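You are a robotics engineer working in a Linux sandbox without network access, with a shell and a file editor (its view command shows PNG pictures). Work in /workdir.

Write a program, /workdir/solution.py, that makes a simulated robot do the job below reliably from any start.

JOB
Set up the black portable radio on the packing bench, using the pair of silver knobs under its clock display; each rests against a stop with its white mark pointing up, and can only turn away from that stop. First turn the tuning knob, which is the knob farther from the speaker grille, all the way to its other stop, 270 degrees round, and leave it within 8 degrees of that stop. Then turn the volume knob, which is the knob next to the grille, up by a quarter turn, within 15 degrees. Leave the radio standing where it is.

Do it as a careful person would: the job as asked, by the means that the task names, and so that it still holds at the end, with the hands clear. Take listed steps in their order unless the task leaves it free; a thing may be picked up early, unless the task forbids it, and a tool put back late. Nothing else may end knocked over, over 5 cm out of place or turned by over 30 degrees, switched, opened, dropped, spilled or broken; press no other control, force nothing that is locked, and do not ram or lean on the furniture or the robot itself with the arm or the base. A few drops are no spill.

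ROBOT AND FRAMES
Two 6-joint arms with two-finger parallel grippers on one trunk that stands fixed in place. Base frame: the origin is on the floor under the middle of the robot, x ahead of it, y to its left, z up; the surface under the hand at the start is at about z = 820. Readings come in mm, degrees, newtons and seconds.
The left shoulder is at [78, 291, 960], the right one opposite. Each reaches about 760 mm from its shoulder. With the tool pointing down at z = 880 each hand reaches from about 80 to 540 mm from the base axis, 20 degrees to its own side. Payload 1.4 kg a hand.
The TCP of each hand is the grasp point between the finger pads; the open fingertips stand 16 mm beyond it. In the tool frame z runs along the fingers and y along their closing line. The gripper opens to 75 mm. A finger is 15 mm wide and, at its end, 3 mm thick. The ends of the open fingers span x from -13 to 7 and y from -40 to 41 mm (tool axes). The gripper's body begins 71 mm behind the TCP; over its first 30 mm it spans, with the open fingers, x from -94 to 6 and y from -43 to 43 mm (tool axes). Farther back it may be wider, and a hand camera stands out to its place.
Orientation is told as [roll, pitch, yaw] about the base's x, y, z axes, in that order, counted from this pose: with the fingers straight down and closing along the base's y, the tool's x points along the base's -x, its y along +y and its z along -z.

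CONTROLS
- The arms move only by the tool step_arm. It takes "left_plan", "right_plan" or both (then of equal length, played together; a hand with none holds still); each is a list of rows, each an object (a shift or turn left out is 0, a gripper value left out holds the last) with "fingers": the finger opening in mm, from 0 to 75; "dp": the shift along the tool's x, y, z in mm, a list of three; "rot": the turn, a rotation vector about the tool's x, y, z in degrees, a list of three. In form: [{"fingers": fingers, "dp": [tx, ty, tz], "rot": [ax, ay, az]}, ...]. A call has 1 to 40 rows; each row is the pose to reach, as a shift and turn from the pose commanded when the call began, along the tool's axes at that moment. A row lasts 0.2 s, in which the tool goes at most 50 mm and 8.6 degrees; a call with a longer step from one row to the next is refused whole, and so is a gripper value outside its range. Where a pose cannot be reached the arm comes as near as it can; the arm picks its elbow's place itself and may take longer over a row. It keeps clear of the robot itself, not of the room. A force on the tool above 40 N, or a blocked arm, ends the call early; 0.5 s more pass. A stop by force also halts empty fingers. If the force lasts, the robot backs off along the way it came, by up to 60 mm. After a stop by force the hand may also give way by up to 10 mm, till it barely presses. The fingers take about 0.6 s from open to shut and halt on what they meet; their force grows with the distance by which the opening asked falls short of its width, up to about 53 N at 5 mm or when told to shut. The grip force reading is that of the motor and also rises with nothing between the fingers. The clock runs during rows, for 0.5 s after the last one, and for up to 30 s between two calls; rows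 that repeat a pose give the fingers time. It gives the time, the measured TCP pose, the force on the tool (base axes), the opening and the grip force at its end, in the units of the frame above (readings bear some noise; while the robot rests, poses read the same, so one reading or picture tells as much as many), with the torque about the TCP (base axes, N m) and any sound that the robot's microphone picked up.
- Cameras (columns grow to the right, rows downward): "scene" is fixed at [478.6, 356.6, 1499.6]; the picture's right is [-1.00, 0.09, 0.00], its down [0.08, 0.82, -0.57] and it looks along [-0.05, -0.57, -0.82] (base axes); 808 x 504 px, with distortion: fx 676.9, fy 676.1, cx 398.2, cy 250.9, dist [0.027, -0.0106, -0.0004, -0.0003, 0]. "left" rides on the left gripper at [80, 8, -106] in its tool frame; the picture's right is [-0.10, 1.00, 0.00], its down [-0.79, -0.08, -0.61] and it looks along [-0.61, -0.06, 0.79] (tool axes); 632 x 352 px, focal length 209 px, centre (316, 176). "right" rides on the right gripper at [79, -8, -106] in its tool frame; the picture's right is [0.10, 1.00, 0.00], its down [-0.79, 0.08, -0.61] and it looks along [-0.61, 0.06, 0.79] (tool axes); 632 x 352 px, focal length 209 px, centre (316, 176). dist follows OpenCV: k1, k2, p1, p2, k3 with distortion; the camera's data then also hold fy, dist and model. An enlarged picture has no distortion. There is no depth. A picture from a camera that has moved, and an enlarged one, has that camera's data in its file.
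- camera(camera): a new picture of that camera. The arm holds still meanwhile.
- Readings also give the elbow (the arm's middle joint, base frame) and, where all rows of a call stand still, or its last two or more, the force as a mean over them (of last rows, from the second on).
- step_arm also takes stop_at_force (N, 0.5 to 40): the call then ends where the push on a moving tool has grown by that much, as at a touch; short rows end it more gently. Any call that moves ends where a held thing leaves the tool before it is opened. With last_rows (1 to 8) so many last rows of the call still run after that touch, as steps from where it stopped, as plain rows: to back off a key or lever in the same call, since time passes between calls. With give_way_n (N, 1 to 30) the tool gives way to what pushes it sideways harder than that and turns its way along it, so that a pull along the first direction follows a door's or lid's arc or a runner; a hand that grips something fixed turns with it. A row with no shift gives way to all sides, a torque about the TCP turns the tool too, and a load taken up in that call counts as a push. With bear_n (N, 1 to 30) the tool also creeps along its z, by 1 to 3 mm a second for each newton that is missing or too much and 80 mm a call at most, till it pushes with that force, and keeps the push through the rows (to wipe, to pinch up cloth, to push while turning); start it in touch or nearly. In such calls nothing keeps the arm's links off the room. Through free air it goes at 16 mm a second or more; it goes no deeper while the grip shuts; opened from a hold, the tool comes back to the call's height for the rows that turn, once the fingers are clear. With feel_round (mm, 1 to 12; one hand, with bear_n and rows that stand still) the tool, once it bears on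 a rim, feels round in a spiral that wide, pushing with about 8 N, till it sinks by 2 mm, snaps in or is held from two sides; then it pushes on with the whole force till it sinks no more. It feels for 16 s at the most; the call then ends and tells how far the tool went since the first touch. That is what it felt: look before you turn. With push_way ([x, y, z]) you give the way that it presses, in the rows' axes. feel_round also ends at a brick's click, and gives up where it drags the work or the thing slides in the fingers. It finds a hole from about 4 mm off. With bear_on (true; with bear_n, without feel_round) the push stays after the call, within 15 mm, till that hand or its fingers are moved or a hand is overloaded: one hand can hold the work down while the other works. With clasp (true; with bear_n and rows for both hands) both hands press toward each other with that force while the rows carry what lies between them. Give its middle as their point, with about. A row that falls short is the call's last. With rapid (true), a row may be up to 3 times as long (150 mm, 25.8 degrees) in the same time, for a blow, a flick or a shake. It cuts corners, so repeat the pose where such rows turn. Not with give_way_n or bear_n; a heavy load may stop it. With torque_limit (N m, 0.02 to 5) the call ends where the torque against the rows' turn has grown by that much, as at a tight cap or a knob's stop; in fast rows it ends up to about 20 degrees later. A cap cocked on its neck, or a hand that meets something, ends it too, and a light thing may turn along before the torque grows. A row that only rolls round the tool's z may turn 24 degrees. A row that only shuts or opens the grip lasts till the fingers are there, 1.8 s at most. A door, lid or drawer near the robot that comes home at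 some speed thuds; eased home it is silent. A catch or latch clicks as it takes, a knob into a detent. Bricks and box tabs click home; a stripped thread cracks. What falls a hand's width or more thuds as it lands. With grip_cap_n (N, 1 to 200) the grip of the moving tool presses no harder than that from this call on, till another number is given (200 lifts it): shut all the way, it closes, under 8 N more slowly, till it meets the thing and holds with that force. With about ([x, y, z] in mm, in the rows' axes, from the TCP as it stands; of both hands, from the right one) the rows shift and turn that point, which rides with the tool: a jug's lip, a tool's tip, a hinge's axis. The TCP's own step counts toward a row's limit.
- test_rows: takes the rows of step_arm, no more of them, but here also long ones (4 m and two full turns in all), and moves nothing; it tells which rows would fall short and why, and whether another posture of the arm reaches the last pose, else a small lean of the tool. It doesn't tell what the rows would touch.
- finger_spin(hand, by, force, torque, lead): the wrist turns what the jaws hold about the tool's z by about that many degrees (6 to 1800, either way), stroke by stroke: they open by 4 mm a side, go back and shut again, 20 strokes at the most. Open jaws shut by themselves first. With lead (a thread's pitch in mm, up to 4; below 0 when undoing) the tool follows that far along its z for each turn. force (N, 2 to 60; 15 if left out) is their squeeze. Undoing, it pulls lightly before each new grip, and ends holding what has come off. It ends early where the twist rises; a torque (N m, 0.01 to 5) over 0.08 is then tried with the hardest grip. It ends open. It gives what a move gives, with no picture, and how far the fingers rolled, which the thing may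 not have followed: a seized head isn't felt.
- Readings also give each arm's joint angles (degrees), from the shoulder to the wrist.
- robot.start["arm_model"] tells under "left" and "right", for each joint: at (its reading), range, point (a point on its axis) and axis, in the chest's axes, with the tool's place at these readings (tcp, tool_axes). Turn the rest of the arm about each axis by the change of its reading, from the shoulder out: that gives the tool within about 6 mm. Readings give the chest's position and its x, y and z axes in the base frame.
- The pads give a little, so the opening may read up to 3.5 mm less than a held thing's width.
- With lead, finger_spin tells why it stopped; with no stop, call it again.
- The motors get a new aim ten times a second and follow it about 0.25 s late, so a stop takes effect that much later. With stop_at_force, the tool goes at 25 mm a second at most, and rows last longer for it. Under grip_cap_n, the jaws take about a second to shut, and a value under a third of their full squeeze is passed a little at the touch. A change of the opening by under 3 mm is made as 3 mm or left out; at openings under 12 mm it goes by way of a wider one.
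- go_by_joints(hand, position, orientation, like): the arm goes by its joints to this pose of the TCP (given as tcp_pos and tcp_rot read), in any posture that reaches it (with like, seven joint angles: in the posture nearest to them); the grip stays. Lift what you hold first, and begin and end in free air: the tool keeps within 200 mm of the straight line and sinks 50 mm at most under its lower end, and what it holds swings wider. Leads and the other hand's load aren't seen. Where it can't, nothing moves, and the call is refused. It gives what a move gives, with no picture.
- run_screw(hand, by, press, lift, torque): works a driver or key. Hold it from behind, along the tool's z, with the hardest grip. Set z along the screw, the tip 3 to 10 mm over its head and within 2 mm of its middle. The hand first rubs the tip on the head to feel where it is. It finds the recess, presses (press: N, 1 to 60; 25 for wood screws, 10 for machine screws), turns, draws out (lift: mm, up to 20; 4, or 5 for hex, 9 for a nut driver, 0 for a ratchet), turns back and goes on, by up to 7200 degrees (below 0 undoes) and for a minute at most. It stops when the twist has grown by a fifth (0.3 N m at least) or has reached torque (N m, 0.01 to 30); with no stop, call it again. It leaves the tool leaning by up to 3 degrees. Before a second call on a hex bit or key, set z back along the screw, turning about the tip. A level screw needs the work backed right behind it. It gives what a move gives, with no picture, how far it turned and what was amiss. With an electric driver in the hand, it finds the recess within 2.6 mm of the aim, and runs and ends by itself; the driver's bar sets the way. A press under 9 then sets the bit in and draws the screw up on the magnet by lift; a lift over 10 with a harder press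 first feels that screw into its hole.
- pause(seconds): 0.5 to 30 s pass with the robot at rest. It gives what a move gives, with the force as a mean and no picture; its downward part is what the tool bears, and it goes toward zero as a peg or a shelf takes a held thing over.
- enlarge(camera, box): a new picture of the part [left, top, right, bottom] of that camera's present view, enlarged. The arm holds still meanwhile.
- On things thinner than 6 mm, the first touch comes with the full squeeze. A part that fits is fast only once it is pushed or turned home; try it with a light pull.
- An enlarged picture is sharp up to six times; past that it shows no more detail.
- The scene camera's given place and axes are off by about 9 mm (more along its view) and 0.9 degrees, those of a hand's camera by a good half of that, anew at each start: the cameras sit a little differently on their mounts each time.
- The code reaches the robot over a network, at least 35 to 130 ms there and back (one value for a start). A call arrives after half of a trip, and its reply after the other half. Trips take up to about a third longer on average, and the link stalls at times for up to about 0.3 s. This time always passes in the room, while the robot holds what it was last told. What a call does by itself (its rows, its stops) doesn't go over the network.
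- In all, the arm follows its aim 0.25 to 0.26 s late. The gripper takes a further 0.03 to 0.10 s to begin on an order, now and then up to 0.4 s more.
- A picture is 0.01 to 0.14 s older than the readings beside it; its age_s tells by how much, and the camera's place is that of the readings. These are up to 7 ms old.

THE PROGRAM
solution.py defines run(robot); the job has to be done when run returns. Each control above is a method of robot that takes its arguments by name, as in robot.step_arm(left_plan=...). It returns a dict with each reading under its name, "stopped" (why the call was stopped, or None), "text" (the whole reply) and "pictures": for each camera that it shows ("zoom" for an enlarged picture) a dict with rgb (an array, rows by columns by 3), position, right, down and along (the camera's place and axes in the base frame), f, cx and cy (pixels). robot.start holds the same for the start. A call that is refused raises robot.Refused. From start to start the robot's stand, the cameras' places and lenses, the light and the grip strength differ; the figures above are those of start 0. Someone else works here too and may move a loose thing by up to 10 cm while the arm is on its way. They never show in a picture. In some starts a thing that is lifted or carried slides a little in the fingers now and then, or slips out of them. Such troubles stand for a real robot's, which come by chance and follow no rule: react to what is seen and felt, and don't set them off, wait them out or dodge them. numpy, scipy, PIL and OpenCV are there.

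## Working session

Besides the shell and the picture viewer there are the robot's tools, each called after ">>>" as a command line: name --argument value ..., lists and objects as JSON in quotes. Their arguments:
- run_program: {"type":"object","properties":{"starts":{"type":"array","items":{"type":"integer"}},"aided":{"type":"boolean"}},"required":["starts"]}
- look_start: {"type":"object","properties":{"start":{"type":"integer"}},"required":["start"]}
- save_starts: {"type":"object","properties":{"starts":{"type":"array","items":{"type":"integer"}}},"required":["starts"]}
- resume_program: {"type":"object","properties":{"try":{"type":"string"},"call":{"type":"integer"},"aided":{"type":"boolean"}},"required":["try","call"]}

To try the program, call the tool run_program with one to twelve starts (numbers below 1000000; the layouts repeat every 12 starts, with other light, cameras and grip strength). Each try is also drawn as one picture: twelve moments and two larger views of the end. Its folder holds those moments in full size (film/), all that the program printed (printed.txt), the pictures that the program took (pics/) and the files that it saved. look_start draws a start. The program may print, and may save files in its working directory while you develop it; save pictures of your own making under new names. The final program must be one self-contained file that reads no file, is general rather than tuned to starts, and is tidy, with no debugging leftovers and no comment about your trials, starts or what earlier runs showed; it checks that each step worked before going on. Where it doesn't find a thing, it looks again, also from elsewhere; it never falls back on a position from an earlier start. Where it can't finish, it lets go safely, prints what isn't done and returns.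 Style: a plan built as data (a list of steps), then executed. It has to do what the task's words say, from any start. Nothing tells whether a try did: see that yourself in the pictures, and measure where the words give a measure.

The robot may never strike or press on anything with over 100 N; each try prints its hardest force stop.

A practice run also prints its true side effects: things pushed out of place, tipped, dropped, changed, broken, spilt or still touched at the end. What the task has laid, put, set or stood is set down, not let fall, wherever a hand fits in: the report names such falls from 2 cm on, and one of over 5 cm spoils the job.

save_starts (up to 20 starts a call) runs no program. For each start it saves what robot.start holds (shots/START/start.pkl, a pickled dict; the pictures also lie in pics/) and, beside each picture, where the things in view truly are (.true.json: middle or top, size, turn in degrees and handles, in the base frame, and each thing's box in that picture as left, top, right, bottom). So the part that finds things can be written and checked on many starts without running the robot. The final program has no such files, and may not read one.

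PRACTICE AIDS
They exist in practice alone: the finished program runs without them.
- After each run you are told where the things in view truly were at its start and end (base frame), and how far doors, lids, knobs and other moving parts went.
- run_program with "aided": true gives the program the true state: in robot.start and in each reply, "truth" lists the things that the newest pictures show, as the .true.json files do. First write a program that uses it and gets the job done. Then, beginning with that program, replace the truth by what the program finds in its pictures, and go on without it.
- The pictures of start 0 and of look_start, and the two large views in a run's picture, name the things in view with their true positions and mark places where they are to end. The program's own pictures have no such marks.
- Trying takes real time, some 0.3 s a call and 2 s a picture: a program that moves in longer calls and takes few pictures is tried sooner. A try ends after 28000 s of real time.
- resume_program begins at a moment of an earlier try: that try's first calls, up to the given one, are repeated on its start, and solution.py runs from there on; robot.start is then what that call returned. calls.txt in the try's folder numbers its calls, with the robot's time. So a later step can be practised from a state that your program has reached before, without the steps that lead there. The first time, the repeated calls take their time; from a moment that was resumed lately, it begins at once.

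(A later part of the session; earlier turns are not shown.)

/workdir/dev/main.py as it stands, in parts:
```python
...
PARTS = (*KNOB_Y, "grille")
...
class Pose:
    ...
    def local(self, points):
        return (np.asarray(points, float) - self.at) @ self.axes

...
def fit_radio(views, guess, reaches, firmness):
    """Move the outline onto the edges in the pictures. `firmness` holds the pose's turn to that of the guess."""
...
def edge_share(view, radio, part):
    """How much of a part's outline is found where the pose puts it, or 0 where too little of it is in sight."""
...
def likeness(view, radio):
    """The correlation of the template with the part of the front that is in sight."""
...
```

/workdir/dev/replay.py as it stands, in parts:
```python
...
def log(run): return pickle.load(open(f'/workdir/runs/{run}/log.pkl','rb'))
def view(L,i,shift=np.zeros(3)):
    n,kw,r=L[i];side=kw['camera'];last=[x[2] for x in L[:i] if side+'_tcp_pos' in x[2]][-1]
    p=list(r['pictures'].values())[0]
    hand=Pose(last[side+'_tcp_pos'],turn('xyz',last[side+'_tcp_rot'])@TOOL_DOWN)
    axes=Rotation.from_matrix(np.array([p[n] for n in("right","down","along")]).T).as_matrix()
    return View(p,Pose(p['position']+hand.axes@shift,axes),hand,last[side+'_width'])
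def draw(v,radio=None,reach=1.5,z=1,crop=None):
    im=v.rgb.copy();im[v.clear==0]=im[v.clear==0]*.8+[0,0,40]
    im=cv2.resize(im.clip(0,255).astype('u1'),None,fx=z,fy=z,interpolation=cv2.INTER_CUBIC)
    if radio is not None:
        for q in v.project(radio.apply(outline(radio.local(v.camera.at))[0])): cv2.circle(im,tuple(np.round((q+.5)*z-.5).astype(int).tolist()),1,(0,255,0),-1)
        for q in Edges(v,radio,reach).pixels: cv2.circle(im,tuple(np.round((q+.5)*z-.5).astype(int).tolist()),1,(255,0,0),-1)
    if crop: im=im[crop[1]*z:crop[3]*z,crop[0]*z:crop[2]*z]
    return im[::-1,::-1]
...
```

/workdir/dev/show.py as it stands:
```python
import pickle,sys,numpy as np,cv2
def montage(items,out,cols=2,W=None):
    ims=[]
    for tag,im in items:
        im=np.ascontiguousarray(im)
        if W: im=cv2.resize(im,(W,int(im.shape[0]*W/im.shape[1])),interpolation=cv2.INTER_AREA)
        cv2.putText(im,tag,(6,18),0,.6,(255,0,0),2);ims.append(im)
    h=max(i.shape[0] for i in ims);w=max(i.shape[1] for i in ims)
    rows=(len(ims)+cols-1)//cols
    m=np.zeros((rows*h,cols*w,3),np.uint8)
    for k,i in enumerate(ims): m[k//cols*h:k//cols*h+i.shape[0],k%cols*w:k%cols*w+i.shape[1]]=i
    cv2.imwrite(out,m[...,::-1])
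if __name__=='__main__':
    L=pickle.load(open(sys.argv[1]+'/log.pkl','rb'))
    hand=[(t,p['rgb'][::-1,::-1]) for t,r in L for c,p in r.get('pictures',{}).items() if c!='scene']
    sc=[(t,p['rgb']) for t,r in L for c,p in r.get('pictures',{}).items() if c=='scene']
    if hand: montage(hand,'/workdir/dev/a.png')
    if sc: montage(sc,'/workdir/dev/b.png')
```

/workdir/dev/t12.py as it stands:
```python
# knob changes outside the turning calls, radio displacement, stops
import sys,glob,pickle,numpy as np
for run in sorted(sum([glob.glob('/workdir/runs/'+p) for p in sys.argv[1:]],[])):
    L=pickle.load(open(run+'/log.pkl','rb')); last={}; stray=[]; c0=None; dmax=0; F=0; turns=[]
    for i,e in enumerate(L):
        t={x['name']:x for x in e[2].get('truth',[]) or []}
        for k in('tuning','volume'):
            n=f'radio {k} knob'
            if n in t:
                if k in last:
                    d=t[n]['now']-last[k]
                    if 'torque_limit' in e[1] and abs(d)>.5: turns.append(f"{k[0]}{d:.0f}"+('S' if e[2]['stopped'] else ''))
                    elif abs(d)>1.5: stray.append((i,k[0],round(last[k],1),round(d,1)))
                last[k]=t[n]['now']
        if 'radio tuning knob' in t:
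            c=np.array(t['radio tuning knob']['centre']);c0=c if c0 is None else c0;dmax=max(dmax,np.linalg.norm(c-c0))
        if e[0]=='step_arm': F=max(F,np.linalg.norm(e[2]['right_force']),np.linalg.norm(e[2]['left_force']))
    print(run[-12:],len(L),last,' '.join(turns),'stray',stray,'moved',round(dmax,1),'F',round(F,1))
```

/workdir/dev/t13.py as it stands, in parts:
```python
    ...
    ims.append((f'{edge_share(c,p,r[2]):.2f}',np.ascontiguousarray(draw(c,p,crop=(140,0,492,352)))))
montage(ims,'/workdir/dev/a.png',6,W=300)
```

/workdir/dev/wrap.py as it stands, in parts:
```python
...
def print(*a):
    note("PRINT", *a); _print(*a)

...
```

```bash
cd /workdir; python3 dev/t12.py '013*'; grep -E "track|miss" runs/013*/notes.txt | cut -c1-75 | sed -n '3,16p;33,46p'; tail -22 runs/012_start940008/calls.txt | cut -c1-100; ls runs/012_start940008/pics | tail -12; cat > dev/t15.py <<'E'
from replay import *
L=log('013_start940008')
obs=[i for i,e in enumerate(L) if '_obs' in e[2]]
ims=[]
for i in obs[4:8]+obs[-19:-15]:
    o=L[i][2]['_obs'];p=Pose(o['at'],o['axes']);k=o['knob']
    w=view(L,i-1,o['shift']);c=view(L,i,o['shift'])
    f=fit_radio([w],p,(9,5,3,1.5),1.0)
    print(i,k,p.local(f.at),[round(edge_share(w,f,q),2) for q in PARTS],round(likeness(w,f),2))
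    ims.append((str(i),np.ascontiguousarray(draw(w,p,z=2,crop=(190,60,450,260)))))
montage(ims,'/workdir/dev/a.png',4,W=480)
E
cd dev; python3 t15.py
```

```text
_start940008 214 {'tuning': 270.0, 'volume': 89.4} t57 t56 t55 t56 t46 v45 v28 v20 stray [(190, 'v', 93.6, -4.2)] moved 3.0 F 10.5
track tuning [476.   -4.5 851.9] [-4.8  1.7  0.5] mark -0.9
track tuning [475.   -1.4 852.9] [-4.9  1.6  0.5] mark 0.1
track tuning [476.   -3.4 853.8] [-4.9  1.5  0.2] mark -0.7
track tuning [472.6  -4.1 859.3] [-5.1  2.3  1. ] mark -0.4
track tuning [478.6  -5.6 866.2] [-5.8  3.3  3. ] mark -8.9
  miss [3.1 2.6 1.2] trim [0. 0. 0.]
  miss [ 4.  -0.4  2.3] trim [7.  0.5 8.7]
track tuning [473.   -2.2 854.4] [-4.4  2.1  0.4] mark 57.1
track tuning [471.6  -5.2 859.5] [-5.1  2.2  0.8] mark 56.9
track tuning [474.2  -6.4 865.4] [-5.4  3.   1.9] mark 54.1
  miss [ -6.4  -2.  -12.1] trim [6.9 3.4 8. ]
  miss [-0.2 -1.4 -0. ] trim [ 5.7 -0.2 -0.2]
track tuning [474.2  -1.7 854.3] [-4.6  1.8  0.5] mark 113.6
track tuning [472.5  -3.9 859.7] [-5.1  2.2  1.1] mark 113.8
track volume [467.5 -14.4 871.4] [-4.8  2.9  1.5] mark -0.2
track volume [470.  -14.5 869.1] [-5.   2.6  1. ] mark -0.3
track volume [472.4  -8.4 866.5] [-5.3  1.9  1.2] mark -3.5
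track volume [474.5  -8.  866.6] [-5.2  2.   2. ] mark -10.2
track volume [474.5  -9.9 867.1] [-5.2  2.3  1.3] mark -10.6
track volume [473.3  -8.4 872.8] [-5.6  2.3  1.7] mark -9.9
track volume [473.6  -6.8 877.9] [-5.7  1.9  1.4] mark -7.0
  miss [-6.4 -8.7 -9.5] trim [6.7 7.4 7. ]
  miss [0.5 1.6 3.3] trim [2.4 1.1 8.1]
track volume [474.4  -7.4 867.2] [-5.1  2.2  1.8] mark 35.7
track volume [473.6  -7.9 870.2] [-5.4  2.4  1.7] mark 35.9
track volume [473.9  -7.7 873.4] [-5.5  2.1  1.8] mark 36.1
  miss [-0.5 -2.7 -9.7] trim [2.3 2.8 7.3]
  miss [-0.3  0.   0.9] trim [-0.6 -1.6 -6.2]
212 221.7 s enlarge
213 223.2 s step_arm
214 223.3 s camera
215 223.4 s enlarge
216 224.5 s step_arm
217 224.6 s camera
218 226.2 s step_arm
219 228.3 s step_arm
220 228.4 s camera
221 231.8 s step_arm
222 231.9 s camera
223 232.1 s enlarge
224 233.4 s step_arm
225 233.4 s camera
226 233.6 s enlarge
227 235.1 s step_arm
228 235.2 s camera
229 235.3 s enlarge
230 236.4 s step_arm
231 236.5 s camera
232 238.1 s step_arm
233 240.5 s step_arm
253_zoom.json
253_zoom.png
256_right.json
256_right.png
257_zoom.json
257_zoom.png
259_right.json
259_right.png
260_zoom.json
260_zoom.png
262_right.json
262_right.png
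24 tuning [ 1.22 -0.7   0.42] [np.float64(1.0), np.float64(1.0), np.float64(0.81)] 0.66
27 tuning [ 0.49 -0.75  0.62] [np.float64(1.0), np.float64(1.0), np.float64(0.95)] 0.73
30 tuning [-1.6  -0.02 -0.08] [0.0, np.float64(1.0), np.float64(0.84)] 0.75
43 tuning [-0.78 -0.42 -0.67] [np.float64(0.97), np.float64(0.75), np.float64(1.0)] 0.72
130 volume [-0.71 -0.25  0.06] [np.float64(1.0), np.float64(1.0), np.float64(1.0)] 0.73
133 volume [ 0.66 -0.27 -0.34] [np.float64(0.9), np.float64(1.0), np.float64(0.9)] 0.7
136 volume [-0.98  0.04  0.19] [np.float64(0.77), np.float64(1.0), np.float64(0.89)] 0.72
139 volume [-0.47  0.12 -0.  ] [np.float64(0.85), np.float64(1.0), np.float64(0.9)] 0.71
```

View /workdir/dev/a.png

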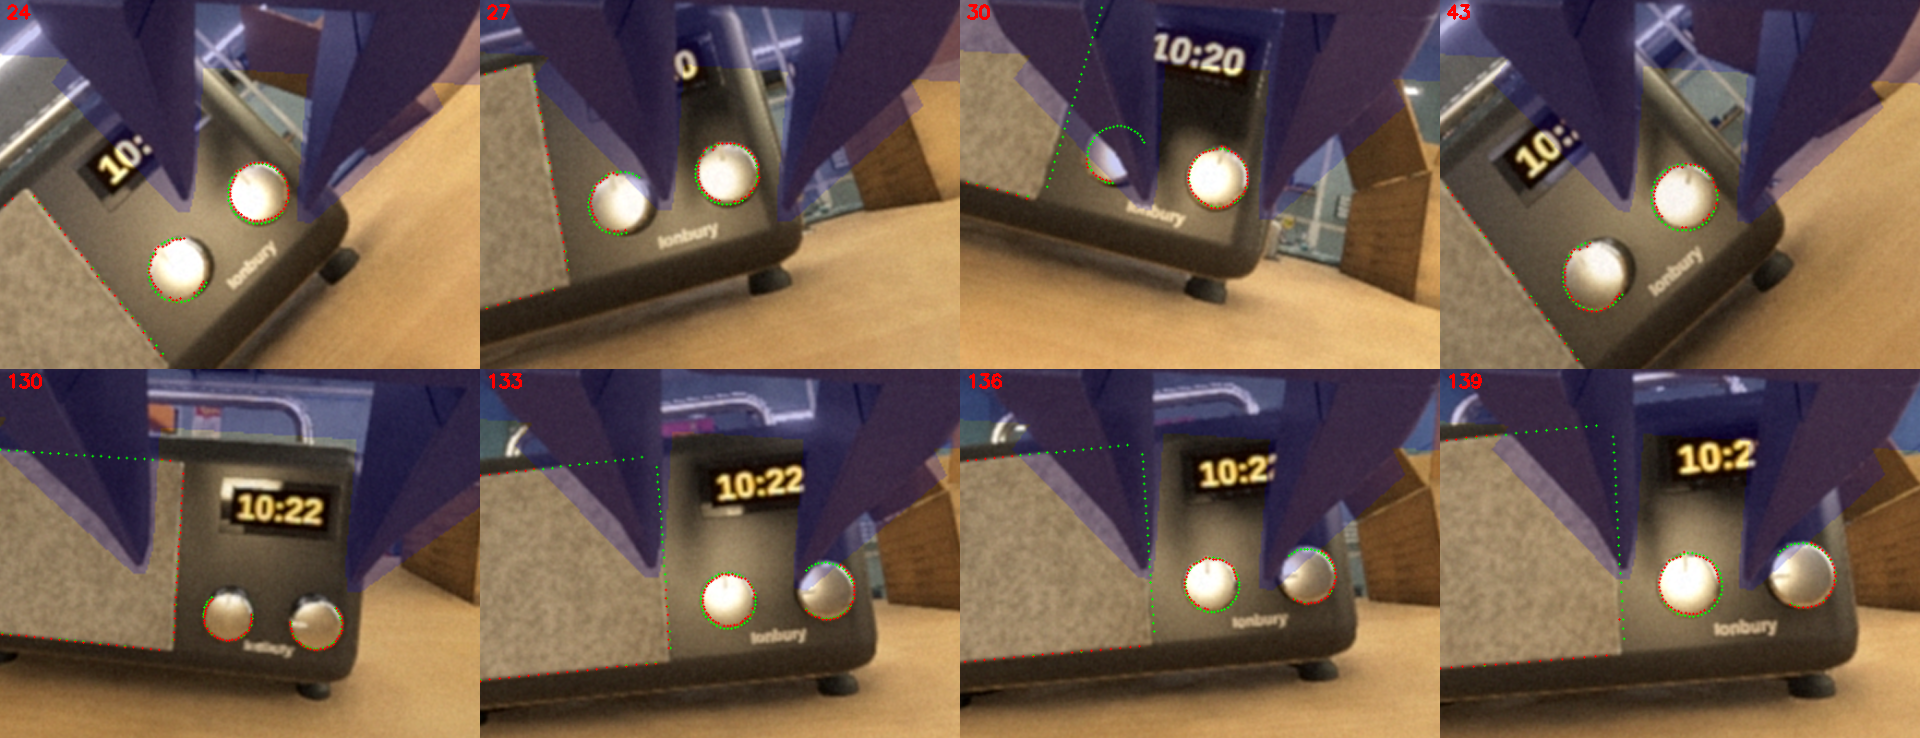

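```bash
cd /workdir && cmp solution.py dev/main.py && cat -n dev/main.py
```

```text
     1	"""Set the radio's tuning and volume knobs.
     2	
     3	The hand camera finds the radio's front and steers the fingertips onto a knob. The knobs sit low over the bench, so
     4	the hand leans down on them and swings round the knob's axis, stroke by stroke, until the white mark stands right.
     5	
     6	Lengths are in mm and angles in degrees. The radio's frame has its origin on the case behind the tuning knob, x into
     7	the case, y toward the grille and z up, so a positive roll about x is clockwise as seen from the front.
     8	"""
     9	import itertools
    10	from typing import Callable, NamedTuple
    11	
    12	import cv2
    13	import numpy as np
    14	from scipy.ndimage import gaussian_filter1d, map_coordinates
    15	from scipy.optimize import least_squares
    16	from scipy.spatial.transform import Rotation
    17	
    18	# The radio's front. A knob's rim and face are told by how far they stand out; rectangles are (y0, y1, z0, z1).
    19	KNOB_Y = {"volume": 46.8, "tuning": 0.0}
    20	KNOB_RADIUS, KNOB_RIM, KNOB_FACE = 13.15, 14.5, 17.4
    21	MARK_SPAN, MARK_WIDTH = (6.0, 10.5), 2.1
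    22	GRILLE = (79.0, 211.0, -27.5, 81.4)
    23	CLOCK = (0.0, 47.0, 52.0, 66.0)
    24	PARTS = (*KNOB_Y, "grille")
    25	
    26	# The hand, in its tool frame. A finger's y is counted outward from its pad.
    27	TOOL_DOWN = np.diag([-1.0, 1.0, -1.0])
    28	FINGERTIP = (6.0, 1.5, 16.0)
    29	LEADING_CORNER = np.array([-2.0, 0.0, 16.0])
    30	FINGER_HULL = [(7.5, -1, 17), (7.5, 3.5, 17), (-3, -1, 17), (-45, -1, -25), (7.5, 26, -42), (7.5, -1, -60),
    31	               (-90, -1, -60)]
    32	PALM_HULL = [(x, y, z) for x in (10, -94) for y in (-70, 70) for z in (-52, -100)]
    33	
    34	# How a knob is worked. A gap is the room between the fingertips and the case.
    35	LEAN = 28.0
    36	GRIP_GAP, ENTRY_GAP, CLEAR_GAP, FAR_GAP = 6.5, 25.0, 37.0, 65.0
    37	WIDE_OPEN, AROUND_KNOB = 75.0, 41.0
    38	SQUEEZE_N, TWIST_LIMIT_NM = 15.0, 0.3
    39	LOST_MOTION = 1.5
    40	TRIM_LIMIT = np.array([7.0, 10.0, 12.0])
    41	# The fingers widen upward, so the hand rolls mostly away from the neighbouring knob.
    42	ROLL_RANGE = {"tuning": (-10.0, 48.0), "volume": (-38.0, 10.0)}
    43	
    44	# Places of the TCP in the base frame, with y counted toward the hand's own side. A search pose also has a yaw.
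    45	PARKED, READY = (290, 330, 1010), (250, 80, 1010)
    46	SEARCH_POSES = [((255, 20, 990), 0), ((255, 110, 990), 0), ((255, -40, 990), -20), ((245, 60, 960), 20)]
    47	LEFT_HAND_FROM = 45.0
    48	
    49	# Places of the TCP in a knob's frame, each with a lean: to see the fingertips against the bench, and to read a mark.
    50	CALIBRATION_POSES = [((-138, 20, 55), 88), ((-152, -50, 50), 84), ((-130, -140, 50), 88), ((-138, 100, 45), 90)]
    51	INSPECTION_POSES = [((-105, 0, 62), 48), ((-90, -15, 40), 40), ((-100, 20, 80), 55), ((-110, -25, 70), 50)]
    52	
    53	ATTEMPTS = 4
    54	
    55	
    56	class Setting(NamedTuple):
    57	    """A knob is turned toward `aim` and is set once its mark reads from `least` to `most`, counted from its rest."""
    58	    knob: str
    59	    aim: float
    60	    least: float
    61	    most: float
    62	
    63	    def holds(self, angle):
    64	        return self.least <= angle <= self.most
    65	
    66	
    67	class Step(NamedTuple):
    68	    name: str
    69	    action: Callable
    70	    arguments: tuple = ()
    71	
    72	
    73	class Trouble(Exception):
    74	    """A step could not be done."""
    75	
    76	
    77	# ---------------------------------------------------------------- geometry
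    78	
    79	def turn(axes, degrees):
    80	    return Rotation.from_euler(axes, degrees, degrees=True).as_matrix()
    81	
    82	
    83	def leaning(lean, yaw=0.0):
    84	    """Tool axes with the fingers pointing ahead and `lean` below the level."""
    85	    return turn("yz", [lean - 90, yaw]) @ TOOL_DOWN
    86	
    87	
    88	class Pose:
    89	    def __init__(self, at=(0, 0, 0), axes=np.eye(3)):
    90	        self.at, self.axes = np.array(at, float), np.array(axes, float)
    91	
    92	    @staticmethod
    93	    def of(change):
    94	        """The pose given by a shift and a rotation vector, six numbers in all."""
    95	        return Pose(change[:3], Rotation.from_rotvec(change[3:], degrees=True).as_matrix())
    96	
    97	    def change_to(self, other):
    98	        spin = Rotation.from_matrix(self.axes.T @ other.axes).as_rotvec(degrees=True)
    99	        return np.concatenate([self.local(other.at), spin])
   100	
   101	    def apply(self, points):
   102	        return np.asarray(points, float) @ self.axes.T + self.at
   103	
   104	    def local(self, points):
   105	        return (np.asarray(points, float) - self.at) @ self.axes
   106	
   107	    def shifted(self, shift):
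   108	        return Pose(self.at + shift, self.axes)
   109	
   110	    def __mul__(self, other):
   111	        return Pose(self.apply(other.at), self.axes @ other.axes)
   112	
   113	
   114	def hand_at_knob(frame, roll, gap):
   115	    """The tool pose whose fingertips flank the knob's axis, rolled round it and `gap` short of the case."""
   116	    return frame * Pose(axes=turn("x", roll)) * Pose([-gap, 0, -3], leaning(LEAN)) * Pose(-LEADING_CORNER)
   117	
   118	
   119	# ---------------------------------------------------------------- seeing
   120	
   121	class View:
   122	    """A hand camera's picture, with the pixels that the gripper hides masked out."""
   123	
   124	    def __init__(self, picture, camera, hand, opening):
   125	        self.rgb = picture["rgb"].astype(np.float32)
   126	        self.grey = self.rgb.mean(axis=2)
   127	        self.focal = picture["f"]
   128	        self.centre = np.array([picture["cx"], picture["cy"]]) - 0.5
   129	        self.camera, self.hand, self.opening = camera, hand, opening
   130	        self.clear = np.zeros(self.grey.shape, np.uint8)
   131	        self.clear[3:-3, 3:-3] = 1
   132	        fingers = [[(x, side * (opening / 2 + y), z) for x, y, z in FINGER_HULL] for side in (-1, 1)]
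   133	        for part in fingers + [PALM_HULL]:
   134	            cv2.fillConvexPoly(self.clear, cv2.convexHull(self.project(hand.apply(part)).astype(np.int32)), 0)
   135	
   136	    def project(self, points):
   137	        seen = self.camera.local(points)
   138	        return seen[..., :2] / np.maximum(seen[..., 2:], 1.0) * self.focal + self.centre
   139	
   140	    def sample(self, pixels, image=None, order=1):
   141	        return map_coordinates(self.grey if image is None else image, [pixels[..., 1], pixels[..., 0]], order=order)
   142	
   143	    def shows(self, pixels):
   144	        return self.sample(pixels, self.clear, order=0) > 0
   145	
   146	
   147	def front_template(step):
   148	    """Points on the radio's front in rows and columns, and how light the front is at each."""
   149	    y, z = np.meshgrid(np.arange(220, -24, -step), np.arange(90, -37, -step))
   150	    shade = np.zeros(y.shape, np.float32)
   151	    for (y0, y1, z0, z1), lightness in ((GRILLE, 0.8), (CLOCK, 1.0)):
   152	        shade[(y > y0) & (y < y1) & (z > z0) & (z < z1)] = lightness
   153	    for knob_y in KNOB_Y.values():
   154	        shade[np.hypot(y - knob_y, z) < KNOB_RADIUS] = 1.2
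   155	    return np.stack([0 * y, y, z], axis=-1), cv2.GaussianBlur(shade, (0, 0), 1.0)
   156	
   157	
   158	def radio_candidates(view, count=5, step=3.0):
   159	    """The poses at which the template matches best, out of a sweep over distance, yaw and roll."""
   160	    points, template = front_template(step)
   161	    shade = np.log(cv2.GaussianBlur(view.grey, (0, 0), 0.8) + 10)
   162	    y, z = np.meshgrid(np.arange(450, -350, -step), np.arange(1030, 780, -step))
   163	    sheet = np.stack([0 * y, y, z - view.camera.at[2]], axis=-1)
   164	    found = []
   165	    for yaw in range(-30, 31, 10):
   166	        for roll in (-7, -3.5, 0, 3.5, 7):
   167	            frame = Pose(view.camera.at, turn("xz", [roll, yaw]))
   168	            for distance in np.geomspace(150, 520, 32):
   169	                pixels = view.project(frame.apply(sheet + [distance, 0, 0])).astype(np.float32)
   170	                flat = cv2.remap(shade, pixels, None, cv2.INTER_LINEAR, borderMode=cv2.BORDER_REPLICATE)
   171	                _, score, _, (col, row) = cv2.minMaxLoc(cv2.matchTemplate(flat, template, cv2.TM_CCOEFF_NORMED))
   172	                found.append((score, frame * Pose(sheet[row, col] + [distance, 0, 0] - points[0, 0])))
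   173	    found.sort(key=lambda item: -item[0])
   174	    return [pose for _, pose in found[:count]]
   175	
   176	
   177	def outline(eye):
   178	    """Points on the knobs' rims and the grille's border, their outward normals, and the part each belongs to."""
   179	    edges = []
   180	    for knob, knob_y in KNOB_Y.items():
   181	        for angle in np.radians(np.arange(0, 360, 7.5)):
   182	            out = np.array([0, np.cos(angle), np.sin(angle)])
   183	            point = np.array([-KNOB_RIM, knob_y, 0]) + KNOB_RADIUS * out
   184	            if (eye - point) @ out < 0.08 * np.linalg.norm(eye - point):
   185	                edges.append((point, out, knob))
   186	    y0, y1, z0, z1 = GRILLE
   187	    for share in np.linspace(0.06, 0.94, 24):
   188	        y, z = y0 + share * (y1 - y0), z0 + share * (z1 - z0)
   189	        for point, out in (((y0, z), (-1, 0)), ((y1, z), (1, 0)), ((y, z0), (0, -1)), ((y, z1), (0, 1))):
   190	            edges.append(((-1, *point), (0, *out), "grille"))
   191	    return [np.array(column) for column in zip(*edges)]
   192	
   193	
   194	class Edges:
   195	    """For each outline point in sight, the pixel within `reach` mm where the picture steps from light to dark."""
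   196	
   197	    def __init__(self, view, radio, reach):
   198	        points, normals, parts = outline(radio.local(view.camera.at))
   199	        pitch = 0.1 if reach < 3 else 0.25
   200	        steps = np.arange(-reach - 2, reach + 2.01, pitch)
   201	        spread = np.where(parts == "grille", 1.0, 0.25)[:, None, None] * np.linspace(-2, 2, 5)[:, None]
   202	        lines = points[:, None] + np.cross([1, 0, 0], normals)[:, None] * spread
   203	        pixels = view.project(radio.apply(lines[:, :, None] + normals[:, None, None] * steps[:, None]))
   204	        blur = max(0.6 * np.linalg.norm(radio.at - view.camera.at) / view.focal, reach / 8) / pitch
   205	        profile = view.sample(pixels).mean(axis=1)
   206	        drop = -gaussian_filter1d(profile, blur, order=1) * blur
   207	        beyond = np.minimum(np.arange(len(steps)) + int(3 * blur), len(steps) - 1)
   208	        clear = view.shows(pixels[:, 2])
   209	        usable = clear & clear[:, beyond] & (np.abs(steps) <= reach)
   210	        merit = np.where(usable, drop / (gaussian_filter1d(profile, blur)[:, beyond] + 8), 0)
   211	        each, best = np.arange(len(points)), merit.argmax(axis=1)
   212	        in_sight = usable[:, len(steps) // 2]
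   213	        good = in_sight & (merit[each, best] > 0.04) & usable[each, best - 1] & usable[each, best + 1]
   214	        tangent = (pixels[each, 4, best] - pixels[each, 0, best])[good]
   215	        self.view, self.points, self.parts, self.sought = view, points[good], parts[good], parts[in_sight]
   216	        self.pixels = pixels[each, 2, best][good]
   217	        self.across = tangent[:, ::-1] * [1, -1] / np.linalg.norm(tangent, axis=1, keepdims=True).clip(1e-6)
   218	
   219	    def misses(self, radio):
   220	        return ((self.view.project(radio.apply(self.points)) - self.pixels) * self.across).sum(axis=1)
   221	
   222	
   223	def fit_radio(views, guess, reaches, firmness):
   224	    """Move the outline onto the edges in the pictures. `firmness` holds the pose's turn to that of the guess."""
   225	    change = np.zeros(6)
   226	    prior = np.array([0.02] * 3 + [firmness] * 3)
   227	    for reach in reaches:
   228	        edges = [Edges(view, guess * Pose.of(change), reach) for view in views]
   229	        scale = max(0.5, reach / 4)
   230	
   231	        def cost(trial):
   232	            misses = np.concatenate([found.misses(guess * Pose.of(trial)) for found in edges])
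   233	            return np.concatenate([np.sign(misses) * scale * np.sqrt(np.log1p((misses / scale) ** 2)), trial * prior])
   234	
   235	        change = least_squares(cost, change).x
   236	    return guess * Pose.of(change)
   237	
   238	
   239	def edge_share(view, radio, part):
   240	    """How much of a part's outline is found where the pose puts it, or 0 where too little of it is in sight."""
   241	    slack = 1.0 if part == "grille" else 2.0
   242	    found = Edges(view, radio, slack + 0.6)
   243	    millimetres = np.abs(found.misses(radio)) * np.linalg.norm(radio.at - view.camera.at) / view.focal
   244	    sought = np.sum(found.sought == part)
   245	    return np.sum((found.parts == part) & (millimetres < slack)) / sought if sought >= 16 else 0.0
   246	
   247	
   248	def likeness(view, radio):
   249	    """The correlation of the template with the part of the front that is in sight."""
   250	    points, template = front_template(2.0)
   251	    points[template > 1.05, 0] = -KNOB_RIM
   252	    pixels = view.project(radio.apply(points))
   253	    seen = view.shows(pixels)
   254	    if seen.sum() < 200 or np.ptp(template[seen]) == 0:
   255	        return 0.0
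   256	    return np.corrcoef(template[seen], np.log(view.sample(pixels)[seen] + 10))[0, 1]
   257	
   258	
   259	def search_radio(view):
   260	    """The radio's pose, sought over the whole picture, or None."""
   261	    for guess in radio_candidates(view):
   262	        radio = fit_radio([view], guess, (10, 6, 3, 1.5), 0.05)
   263	        if likeness(view, radio) > 0.6 and all(edge_share(view, radio, part) > 0.7 for part in PARTS):
   264	            return radio
   265	    return None
   266	
   267	
   268	def track_radio(view, last, knob):
   269	    """The radio's pose, sought at and then round its last one, or None."""
   270	    def guesses():
   271	        yield last
   272	        shifts = itertools.product((-15, 0, 15), range(-20, 21, 4), range(-20, 21, 4))
   273	        yield from sorted((last * Pose(shift) for shift in shifts), key=lambda pose: -likeness(view, pose))[:4]
   274	
   275	    for guess in guesses():
   276	        radio = fit_radio([view], guess, (9, 5, 3, 1.5), 1.0)
   277	        shares = {part: edge_share(view, radio, part) for part in PARTS}
   278	        if shares.pop(knob) > 0.75 and max(shares.values()) > 0.75 and likeness(view, radio) > 0.35:
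   279	            return radio
   280	    return None
   281	
   282	
   283	def read_mark(view, frame):
   284	    """The white mark's angle, clockwise from up, or None. Its two sharp edges tell it from the metal's soft glare."""
   285	    angles = np.arange(0, 360, 0.5)
   286	    sine, cosine = np.sin(np.radians(angles))[:, None, None], np.cos(np.radians(angles))[:, None, None]
< truncated lines 288-367 >
... of reach" in self.reading["text"] else None)
   367	        self.aim = self.pose if ended else aims[-1]
   368	        return ended
   369	
   370	    def follow(self, path, fingers=None, mm=30.0, degrees=6.0, **options):
   371	        """Go through the poses in rows of at most that length; returns why the hand stopped early, or None."""
   372	        aims = [self.aim]
   373	        for pose in path:
   374	            start = aims[-1]
   375	            change = start.change_to(pose.shifted(self.trim))
   376	            count = int(max(np.linalg.norm(change[:3]) / mm, np.linalg.norm(change[3:]) / degrees)) + 1
   377	            aims += [start * Pose.of(change * (row + 1) / count) for row in range(count)]
   378	        aims = aims[1:] + aims[-1:]
   379	        for first in range(0, len(aims), 40):
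   380	            ended = self.command(aims[first:first + 40], fingers, **options)
   381	            if ended:
   382	                return ended
   383	        return None
   384	
   385	    def move(self, *path, **options):
   386	        """Go through poses in free air."""
   387	        ended = self.follow(path, **options)
   388	        if ended:
   389	            raise Trouble(f"the {self.side} hand did not get where it was sent ({ended})")
   390	
   391	    def settle(self, goal, within, along=(0, 1, 2)):
   392	        """Go to a pose slowly and trim the aim until the readings agree along the given tool axes."""
   393	        ways = goal.axes[:, along]
   394	        for _ in range(6):
   395	            self.move(goal, mm=7.0, degrees=3.0)
   396	            miss = ways @ ways.T @ (goal.at - self.pose.at)
   397	            if np.linalg.norm(miss) < within:
   398	                return
   399	            self.trim = np.clip(self.trim + 0.7 * miss, -TRIM_LIMIT, TRIM_LIMIT)
   400	        if np.linalg.norm(miss) > 5:
   401	            raise Trouble(f"the {self.side} hand stays {np.linalg.norm(miss):.0f} mm off its place at the knob")
   402	
   403	    def set_fingers(self, opening, **options):
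   404	        self.command([self.aim] * 2, opening, **options)
   405	
   406	    def look(self, box=None):
   407	        if box is None:
   408	            picture = self.robot.camera(camera=self.side)["pictures"][self.side]
   409	        else:
   410	            picture = self.robot.enlarge(camera=self.side, box=box)["pictures"]["zoom"]
   411	        axes = Rotation.from_matrix(np.array([picture[name] for name in ("right", "down", "along")]).T).as_matrix()
   412	        camera = Pose(picture["position"] + self.pose.axes @ self.camera_shift, axes)
   413	        return View(picture, camera, self.pose, self.opening)
   414	
   415	    def look_closely(self, wide, point, span):
   416	        """An enlarged picture round a point of the wide view, `span` mm high."""
   417	        height, width = wide.grey.shape
   418	        half = min(span / 2 * wide.focal / np.linalg.norm(point - wide.camera.at), height / 2 - 1)
   419	        half = np.array([half * width / height, half])
   420	        middle = np.clip(wide.project(point), half, [width, height] - half)
   421	        return self.look([int(edge) for edge in (*(middle - half), *(middle + half))])
   422	
   423	
   424	# ---------------------------------------------------------------- the job
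   425	
   426	class Job:
   427	    """`sense` is 1 for a knob taken to turn clockwise from its rest; `effort` scales squeeze and twist."""
   428	
   429	    def __init__(self, robot):
   430	        self.hands = {side: Hand(robot, side) for side in ("left", "right")}
   431	        self.hand = self.hands["right"]
   432	        self.radio = None
   433	        self.sense = dict.fromkeys(KNOB_Y, 1)
   434	        self.effort = 1.0
   435	
   436	    def frame(self, knob):
   437	        return self.radio * Pose([0, KNOB_Y[knob], 0])
   438	
   439	    def use_hand(self, side):
   440	        """Park the other hand out of the way and make this one ready."""
   441	        idle = self.hands["left" if side == "right" else "right"]
   442	        idle.move(idle.on_own_side(PARKED), fingers=WIDE_OPEN)
   443	        self.hand = self.hands[side]
   444	        self.hand.move(self.hand.on_own_side(READY), fingers=WIDE_OPEN)
   445	
   446	    def search(self):
   447	        """Look for the radio from one pose after another."""
   448	        hand = self.hand
   449	        for place, yaw in SEARCH_POSES:
   450	            hand.follow([hand.on_own_side(place, leaning(22, yaw * hand.outward))], WIDE_OPEN)
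   451	            radio = search_radio(hand.look())
   452	            if radio is not None:
   453	                self.radio = radio
   454	                return
   455	        raise Trouble("the radio was not found")
   456	
   457	    def calibrate_camera(self):
   458	        """Find where the camera sits on the hand, from where it sees the fingertips."""
   459	        hand = self.hand
   460	        for place, lean in CALIBRATION_POSES:
   461	            hand.follow([self.radio * Pose(place, leaning(lean))], WIDE_OPEN)
   462	            between_tips = hand.pose.apply([FINGERTIP[0], 0, FINGERTIP[2]])
   463	            shift = camera_shift(hand.look_closely(hand.look(), between_tips, 80))
   464	            if shift is not None:
   465	                hand.camera_shift, hand.calibrated = shift, True
   466	                return
   467	        raise Trouble("the fingertips were not seen")
   468	
   469	    def locate_radio(self):
   470	        """Find the radio with the hand that reaches it best."""
   471	        self.search()
   472	        side = "left" if self.radio.at[1] > LEFT_HAND_FROM else "right"
   473	        if side != self.hand.side:
   474	            self.use_hand(side)
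   475	            self.search()
   476	        if not self.hand.calibrated:
   477	            self.calibrate_camera()
   478	            self.search()
   479	
   480	    def observe(self, knob):
   481	        """Look again and update the radio's pose; returns how far the mark is from the knob's rest, or None."""
   482	        wide = self.hand.look()
   483	        radio = track_radio(wide, self.radio, knob)
   484	        if radio is None:
   485	            raise Trouble("the radio is not where it was last seen")
   486	        close = self.hand.look_closely(wide, radio.apply([-KNOB_RIM, KNOB_Y[knob], 0]), 48)
   487	        self.radio = fit_radio([wide, close], radio, (2, 1), 2.0)
   488	        mark = read_mark(close, self.frame(knob))
   489	        return None if mark is None else (mark * self.sense[knob] + 45) % 360 - 45
   490	
   491	    def inspect(self, knob):
   492	        """Read a knob's mark from above, where the white shows best, until two views agree."""
   493	        angles = []
   494	        for place, lean in INSPECTION_POSES:
   495	            self.hand.move(self.frame(knob) * Pose(place, leaning(lean)), fingers=WIDE_OPEN)
   496	            angle = self.observe(knob)
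   497	            if angle is None:
   498	                continue
   499	            for other in angles:
   500	                if abs(angle - other) < 5:
   501	                    return (angle + other) / 2
   502	            angles.append(angle)
   503	        raise Trouble(f"the {knob} knob's mark could not be read")
   504	
   505	    def arc(self, knob, start, end, gap):
   506	        """Poses round the knob's axis, from one roll to another."""
   507	        rolls = np.linspace(start, end, int(abs(end - start) / 5.5) + 2)[1:]
   508	        return [hand_at_knob(self.frame(knob), roll, gap) for roll in rolls]
   509	
   510	    def line_up(self, knob, roll, gap):
   511	        """Stand in front of a knob and look, until the look no longer shifts it much."""
   512	        for _ in range(4):
   513	            before = self.frame(knob)
   514	            self.hand.move(hand_at_knob(before, roll, gap), fingers=AROUND_KNOB, mm=20.0)
   515	            self.observe(knob)
   516	            if np.linalg.norm(self.frame(knob).at - before.at) < 6:
   517	                return
   518	        raise Trouble("the radio does not stand still")
   519	
   520	    def let_go(self, gap=FAR_GAP):
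   521	        """Where the fingertips are nearer to the case than `gap`, open them and draw straight back."""
   522	        hand = self.hand
   523	        way = gap + self.radio.local(hand.pose.apply(LEADING_CORNER))[0]
   524	        if way > 0:
   525	            if hand.opening < AROUND_KNOB - 5:
   526	                hand.set_fingers(AROUND_KNOB)
   527	            hand.move(hand.aim.shifted(-hand.trim - way * self.radio.axes[:, 0]), mm=10.0)
   528	
   529	    def swing_back(self, knob, start, end):
   530	        """From a look at the end roll, swing to the start roll; returns the path that turns the knob between them.
   531	
   532	        The arm's readings err differently at each roll, so the knob seems to drift. The path follows that drift.
   533	        """
   534	        middle = (start + end) / 2
   535	        places = [self.frame(knob).at]
   536	        for before, roll in ((end, middle), (middle, start)):
   537	            self.hand.move(*self.arc(knob, before, roll, CLEAR_GAP))
   538	            self.observe(knob)
   539	            places.append(self.frame(knob).at)
   540	        drifts = np.array(places) - places[-1]
   541	        if np.linalg.norm(drifts[0]) > 30 or np.linalg.norm(drifts[1] - drifts[0] / 2) > 7:
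   542	            raise Trouble("the radio has moved")
   543	        curve = np.polyfit([1, 0.5, 0], drifts, 2)
   544	        path = self.arc(knob, start, end, GRIP_GAP)
   545	        return [pose.shifted(np.polyval(curve, (row + 1) / len(path))) for row, pose in enumerate(path)]
   546	
   547	    def stroke(self, knob, start, end):
   548	        """Grip at the start roll, roll to the end and let go; returns the angle rolled and whether it was stopped."""
   549	        hand = self.hand
   550	        path = self.swing_back(knob, start, end)
   551	        hand.settle(hand_at_knob(self.frame(knob), start, ENTRY_GAP), 2.5, along=[1])
   552	        hand.settle(hand_at_knob(self.frame(knob), start, GRIP_GAP), 2.0)
   553	        hand.set_fingers(0, grip_cap_n=SQUEEZE_N * self.effort)
   554	        if abs(hand.opening - 2 * KNOB_RADIUS) > 5:
   555	            raise Trouble(f"the {knob} knob is not between the fingers")
   556	        gripped = hand.pose
   557	        stopped = hand.follow(path, degrees=3.0, torque_limit=TWIST_LIMIT_NM * self.effort)
   558	        rolled = Rotation.from_matrix(hand.pose.axes @ gripped.axes.T).as_rotvec(degrees=True) @ self.radio.axes[:, 0]
   559	        self.let_go(CLEAR_GAP)
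   560	        return abs(rolled), stopped
   561	
   562	    def turn_knob(self, setting, angle):
   563	        """Turn a knob from `angle` in even strokes, until it seems set, meets a stop or does not follow."""
   564	        knob = setting.knob
   565	        low, high = ROLL_RANGE[knob]
   566	        longest = high - low - LOST_MOTION
   567	        onward = np.sign(setting.aim - angle)
   568	        clockwise = onward * self.sense[knob]
   569	        end = high if clockwise > 0 else low
   570	        for gap in (FAR_GAP, CLEAR_GAP):
   571	            self.line_up(knob, end, gap)
   572	        while (setting.aim - angle) * onward > 0 and not setting.holds(angle):
   573	            left = abs(setting.aim - angle)
   574	            size = min(left / np.ceil(left / (longest + 3)), longest)
   575	            rolled, stopped = self.stroke(knob, end - clockwise * (size + LOST_MOTION), end)
   576	            seen = self.observe(knob)
   577	            gained = rolled if seen is None else (seen - angle) * onward
   578	            if stopped or gained < size / 2:
   579	                break
   580	            angle += onward * gained
   581	        self.let_go()
   582	
   583	    def set_knob(self, setting):
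   584	        """Turn a knob until its mark is seen within the setting. If it will not leave its rest, try the other way."""
   585	        angle = self.inspect(setting.knob)
   586	        for _ in range(6):
   587	            if setting.holds(angle):
   588	                break
   589	            self.turn_knob(setting, angle)
   590	            before, angle = angle, self.inspect(setting.knob)
   591	            if abs(angle - before) < 3:
   592	                self.effort = min(self.effort + 0.2, 1.8)
   593	                if abs(angle) < 6:
   594	                    self.sense[setting.knob] *= -1
   595	        if not setting.holds(angle):
   596	            raise Trouble(f"the {setting.knob} knob stays at {angle:.0f} degrees")
   597	        print(f"The {setting.knob} knob stands at {angle:.0f} degrees.")
   598	
   599	    def recover(self):
   600	        """After a setback: get clear of the radio and find it anew."""
   601	        if self.radio is not None:
   602	            self.let_go()
   603	            self.locate_radio()
   604	
   605	    def withdraw(self):
   606	        if self.radio is not None:
   607	            self.let_go()
   608	        self.hand.move(self.hand.on_own_side(READY, leaning(60)), fingers=WIDE_OPEN)
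   609	
   610	
   611	# The tuning knob is aimed a little past its stop; the twist limit keeps the hand from forcing it there.
   612	PLAN = [
   613	    Step("make room for the working hand", Job.use_hand, ("right",)),
   614	    Step("find the radio", Job.locate_radio),
   615	    Step("turn the tuning knob to its other stop", Job.set_knob, (Setting("tuning", 280, 267, 290),)),
   616	    Step("turn the volume knob up a quarter turn", Job.set_knob, (Setting("volume", 90, 84, 96),)),
   617	    Step("check that the tuning knob is still set", Job.set_knob, (Setting("tuning", 280, 264, 290),)),
   618	    Step("check that the volume knob is still set", Job.set_knob, (Setting("volume", 90, 80, 100),)),
   619	    Step("take the hand clear", Job.withdraw),
   620	]
   621	
   622	
   623	def carry_out(job, step, setbacks):
   624	    """Try a step a few times; tells whether it worked."""
   625	    for attempt in range(ATTEMPTS):
   626	        try:
   627	            if attempt:
   628	                job.recover()
   629	            step.action(job, *step.arguments)
   630	            return True
   631	        except setbacks as setback:
   632	            print(f"Could not {step.name}: {setback}.")
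   633	    return False
   634	
   635	
   636	def run(robot):
   637	    job, setbacks = Job(robot), (Trouble, robot.Refused)
   638	    *work, withdrawal = PLAN
   639	    while work and carry_out(job, work[0], setbacks):
   640	        work.pop(0)
   641	    undone = work if carry_out(job, withdrawal, setbacks) else work + [withdrawal]
   642	    if undone:
   643	        print("Not done: " + "; ".join(step.name for step in undone) + ".")
   644	    else:
   645	        print("The radio is set up.")
```

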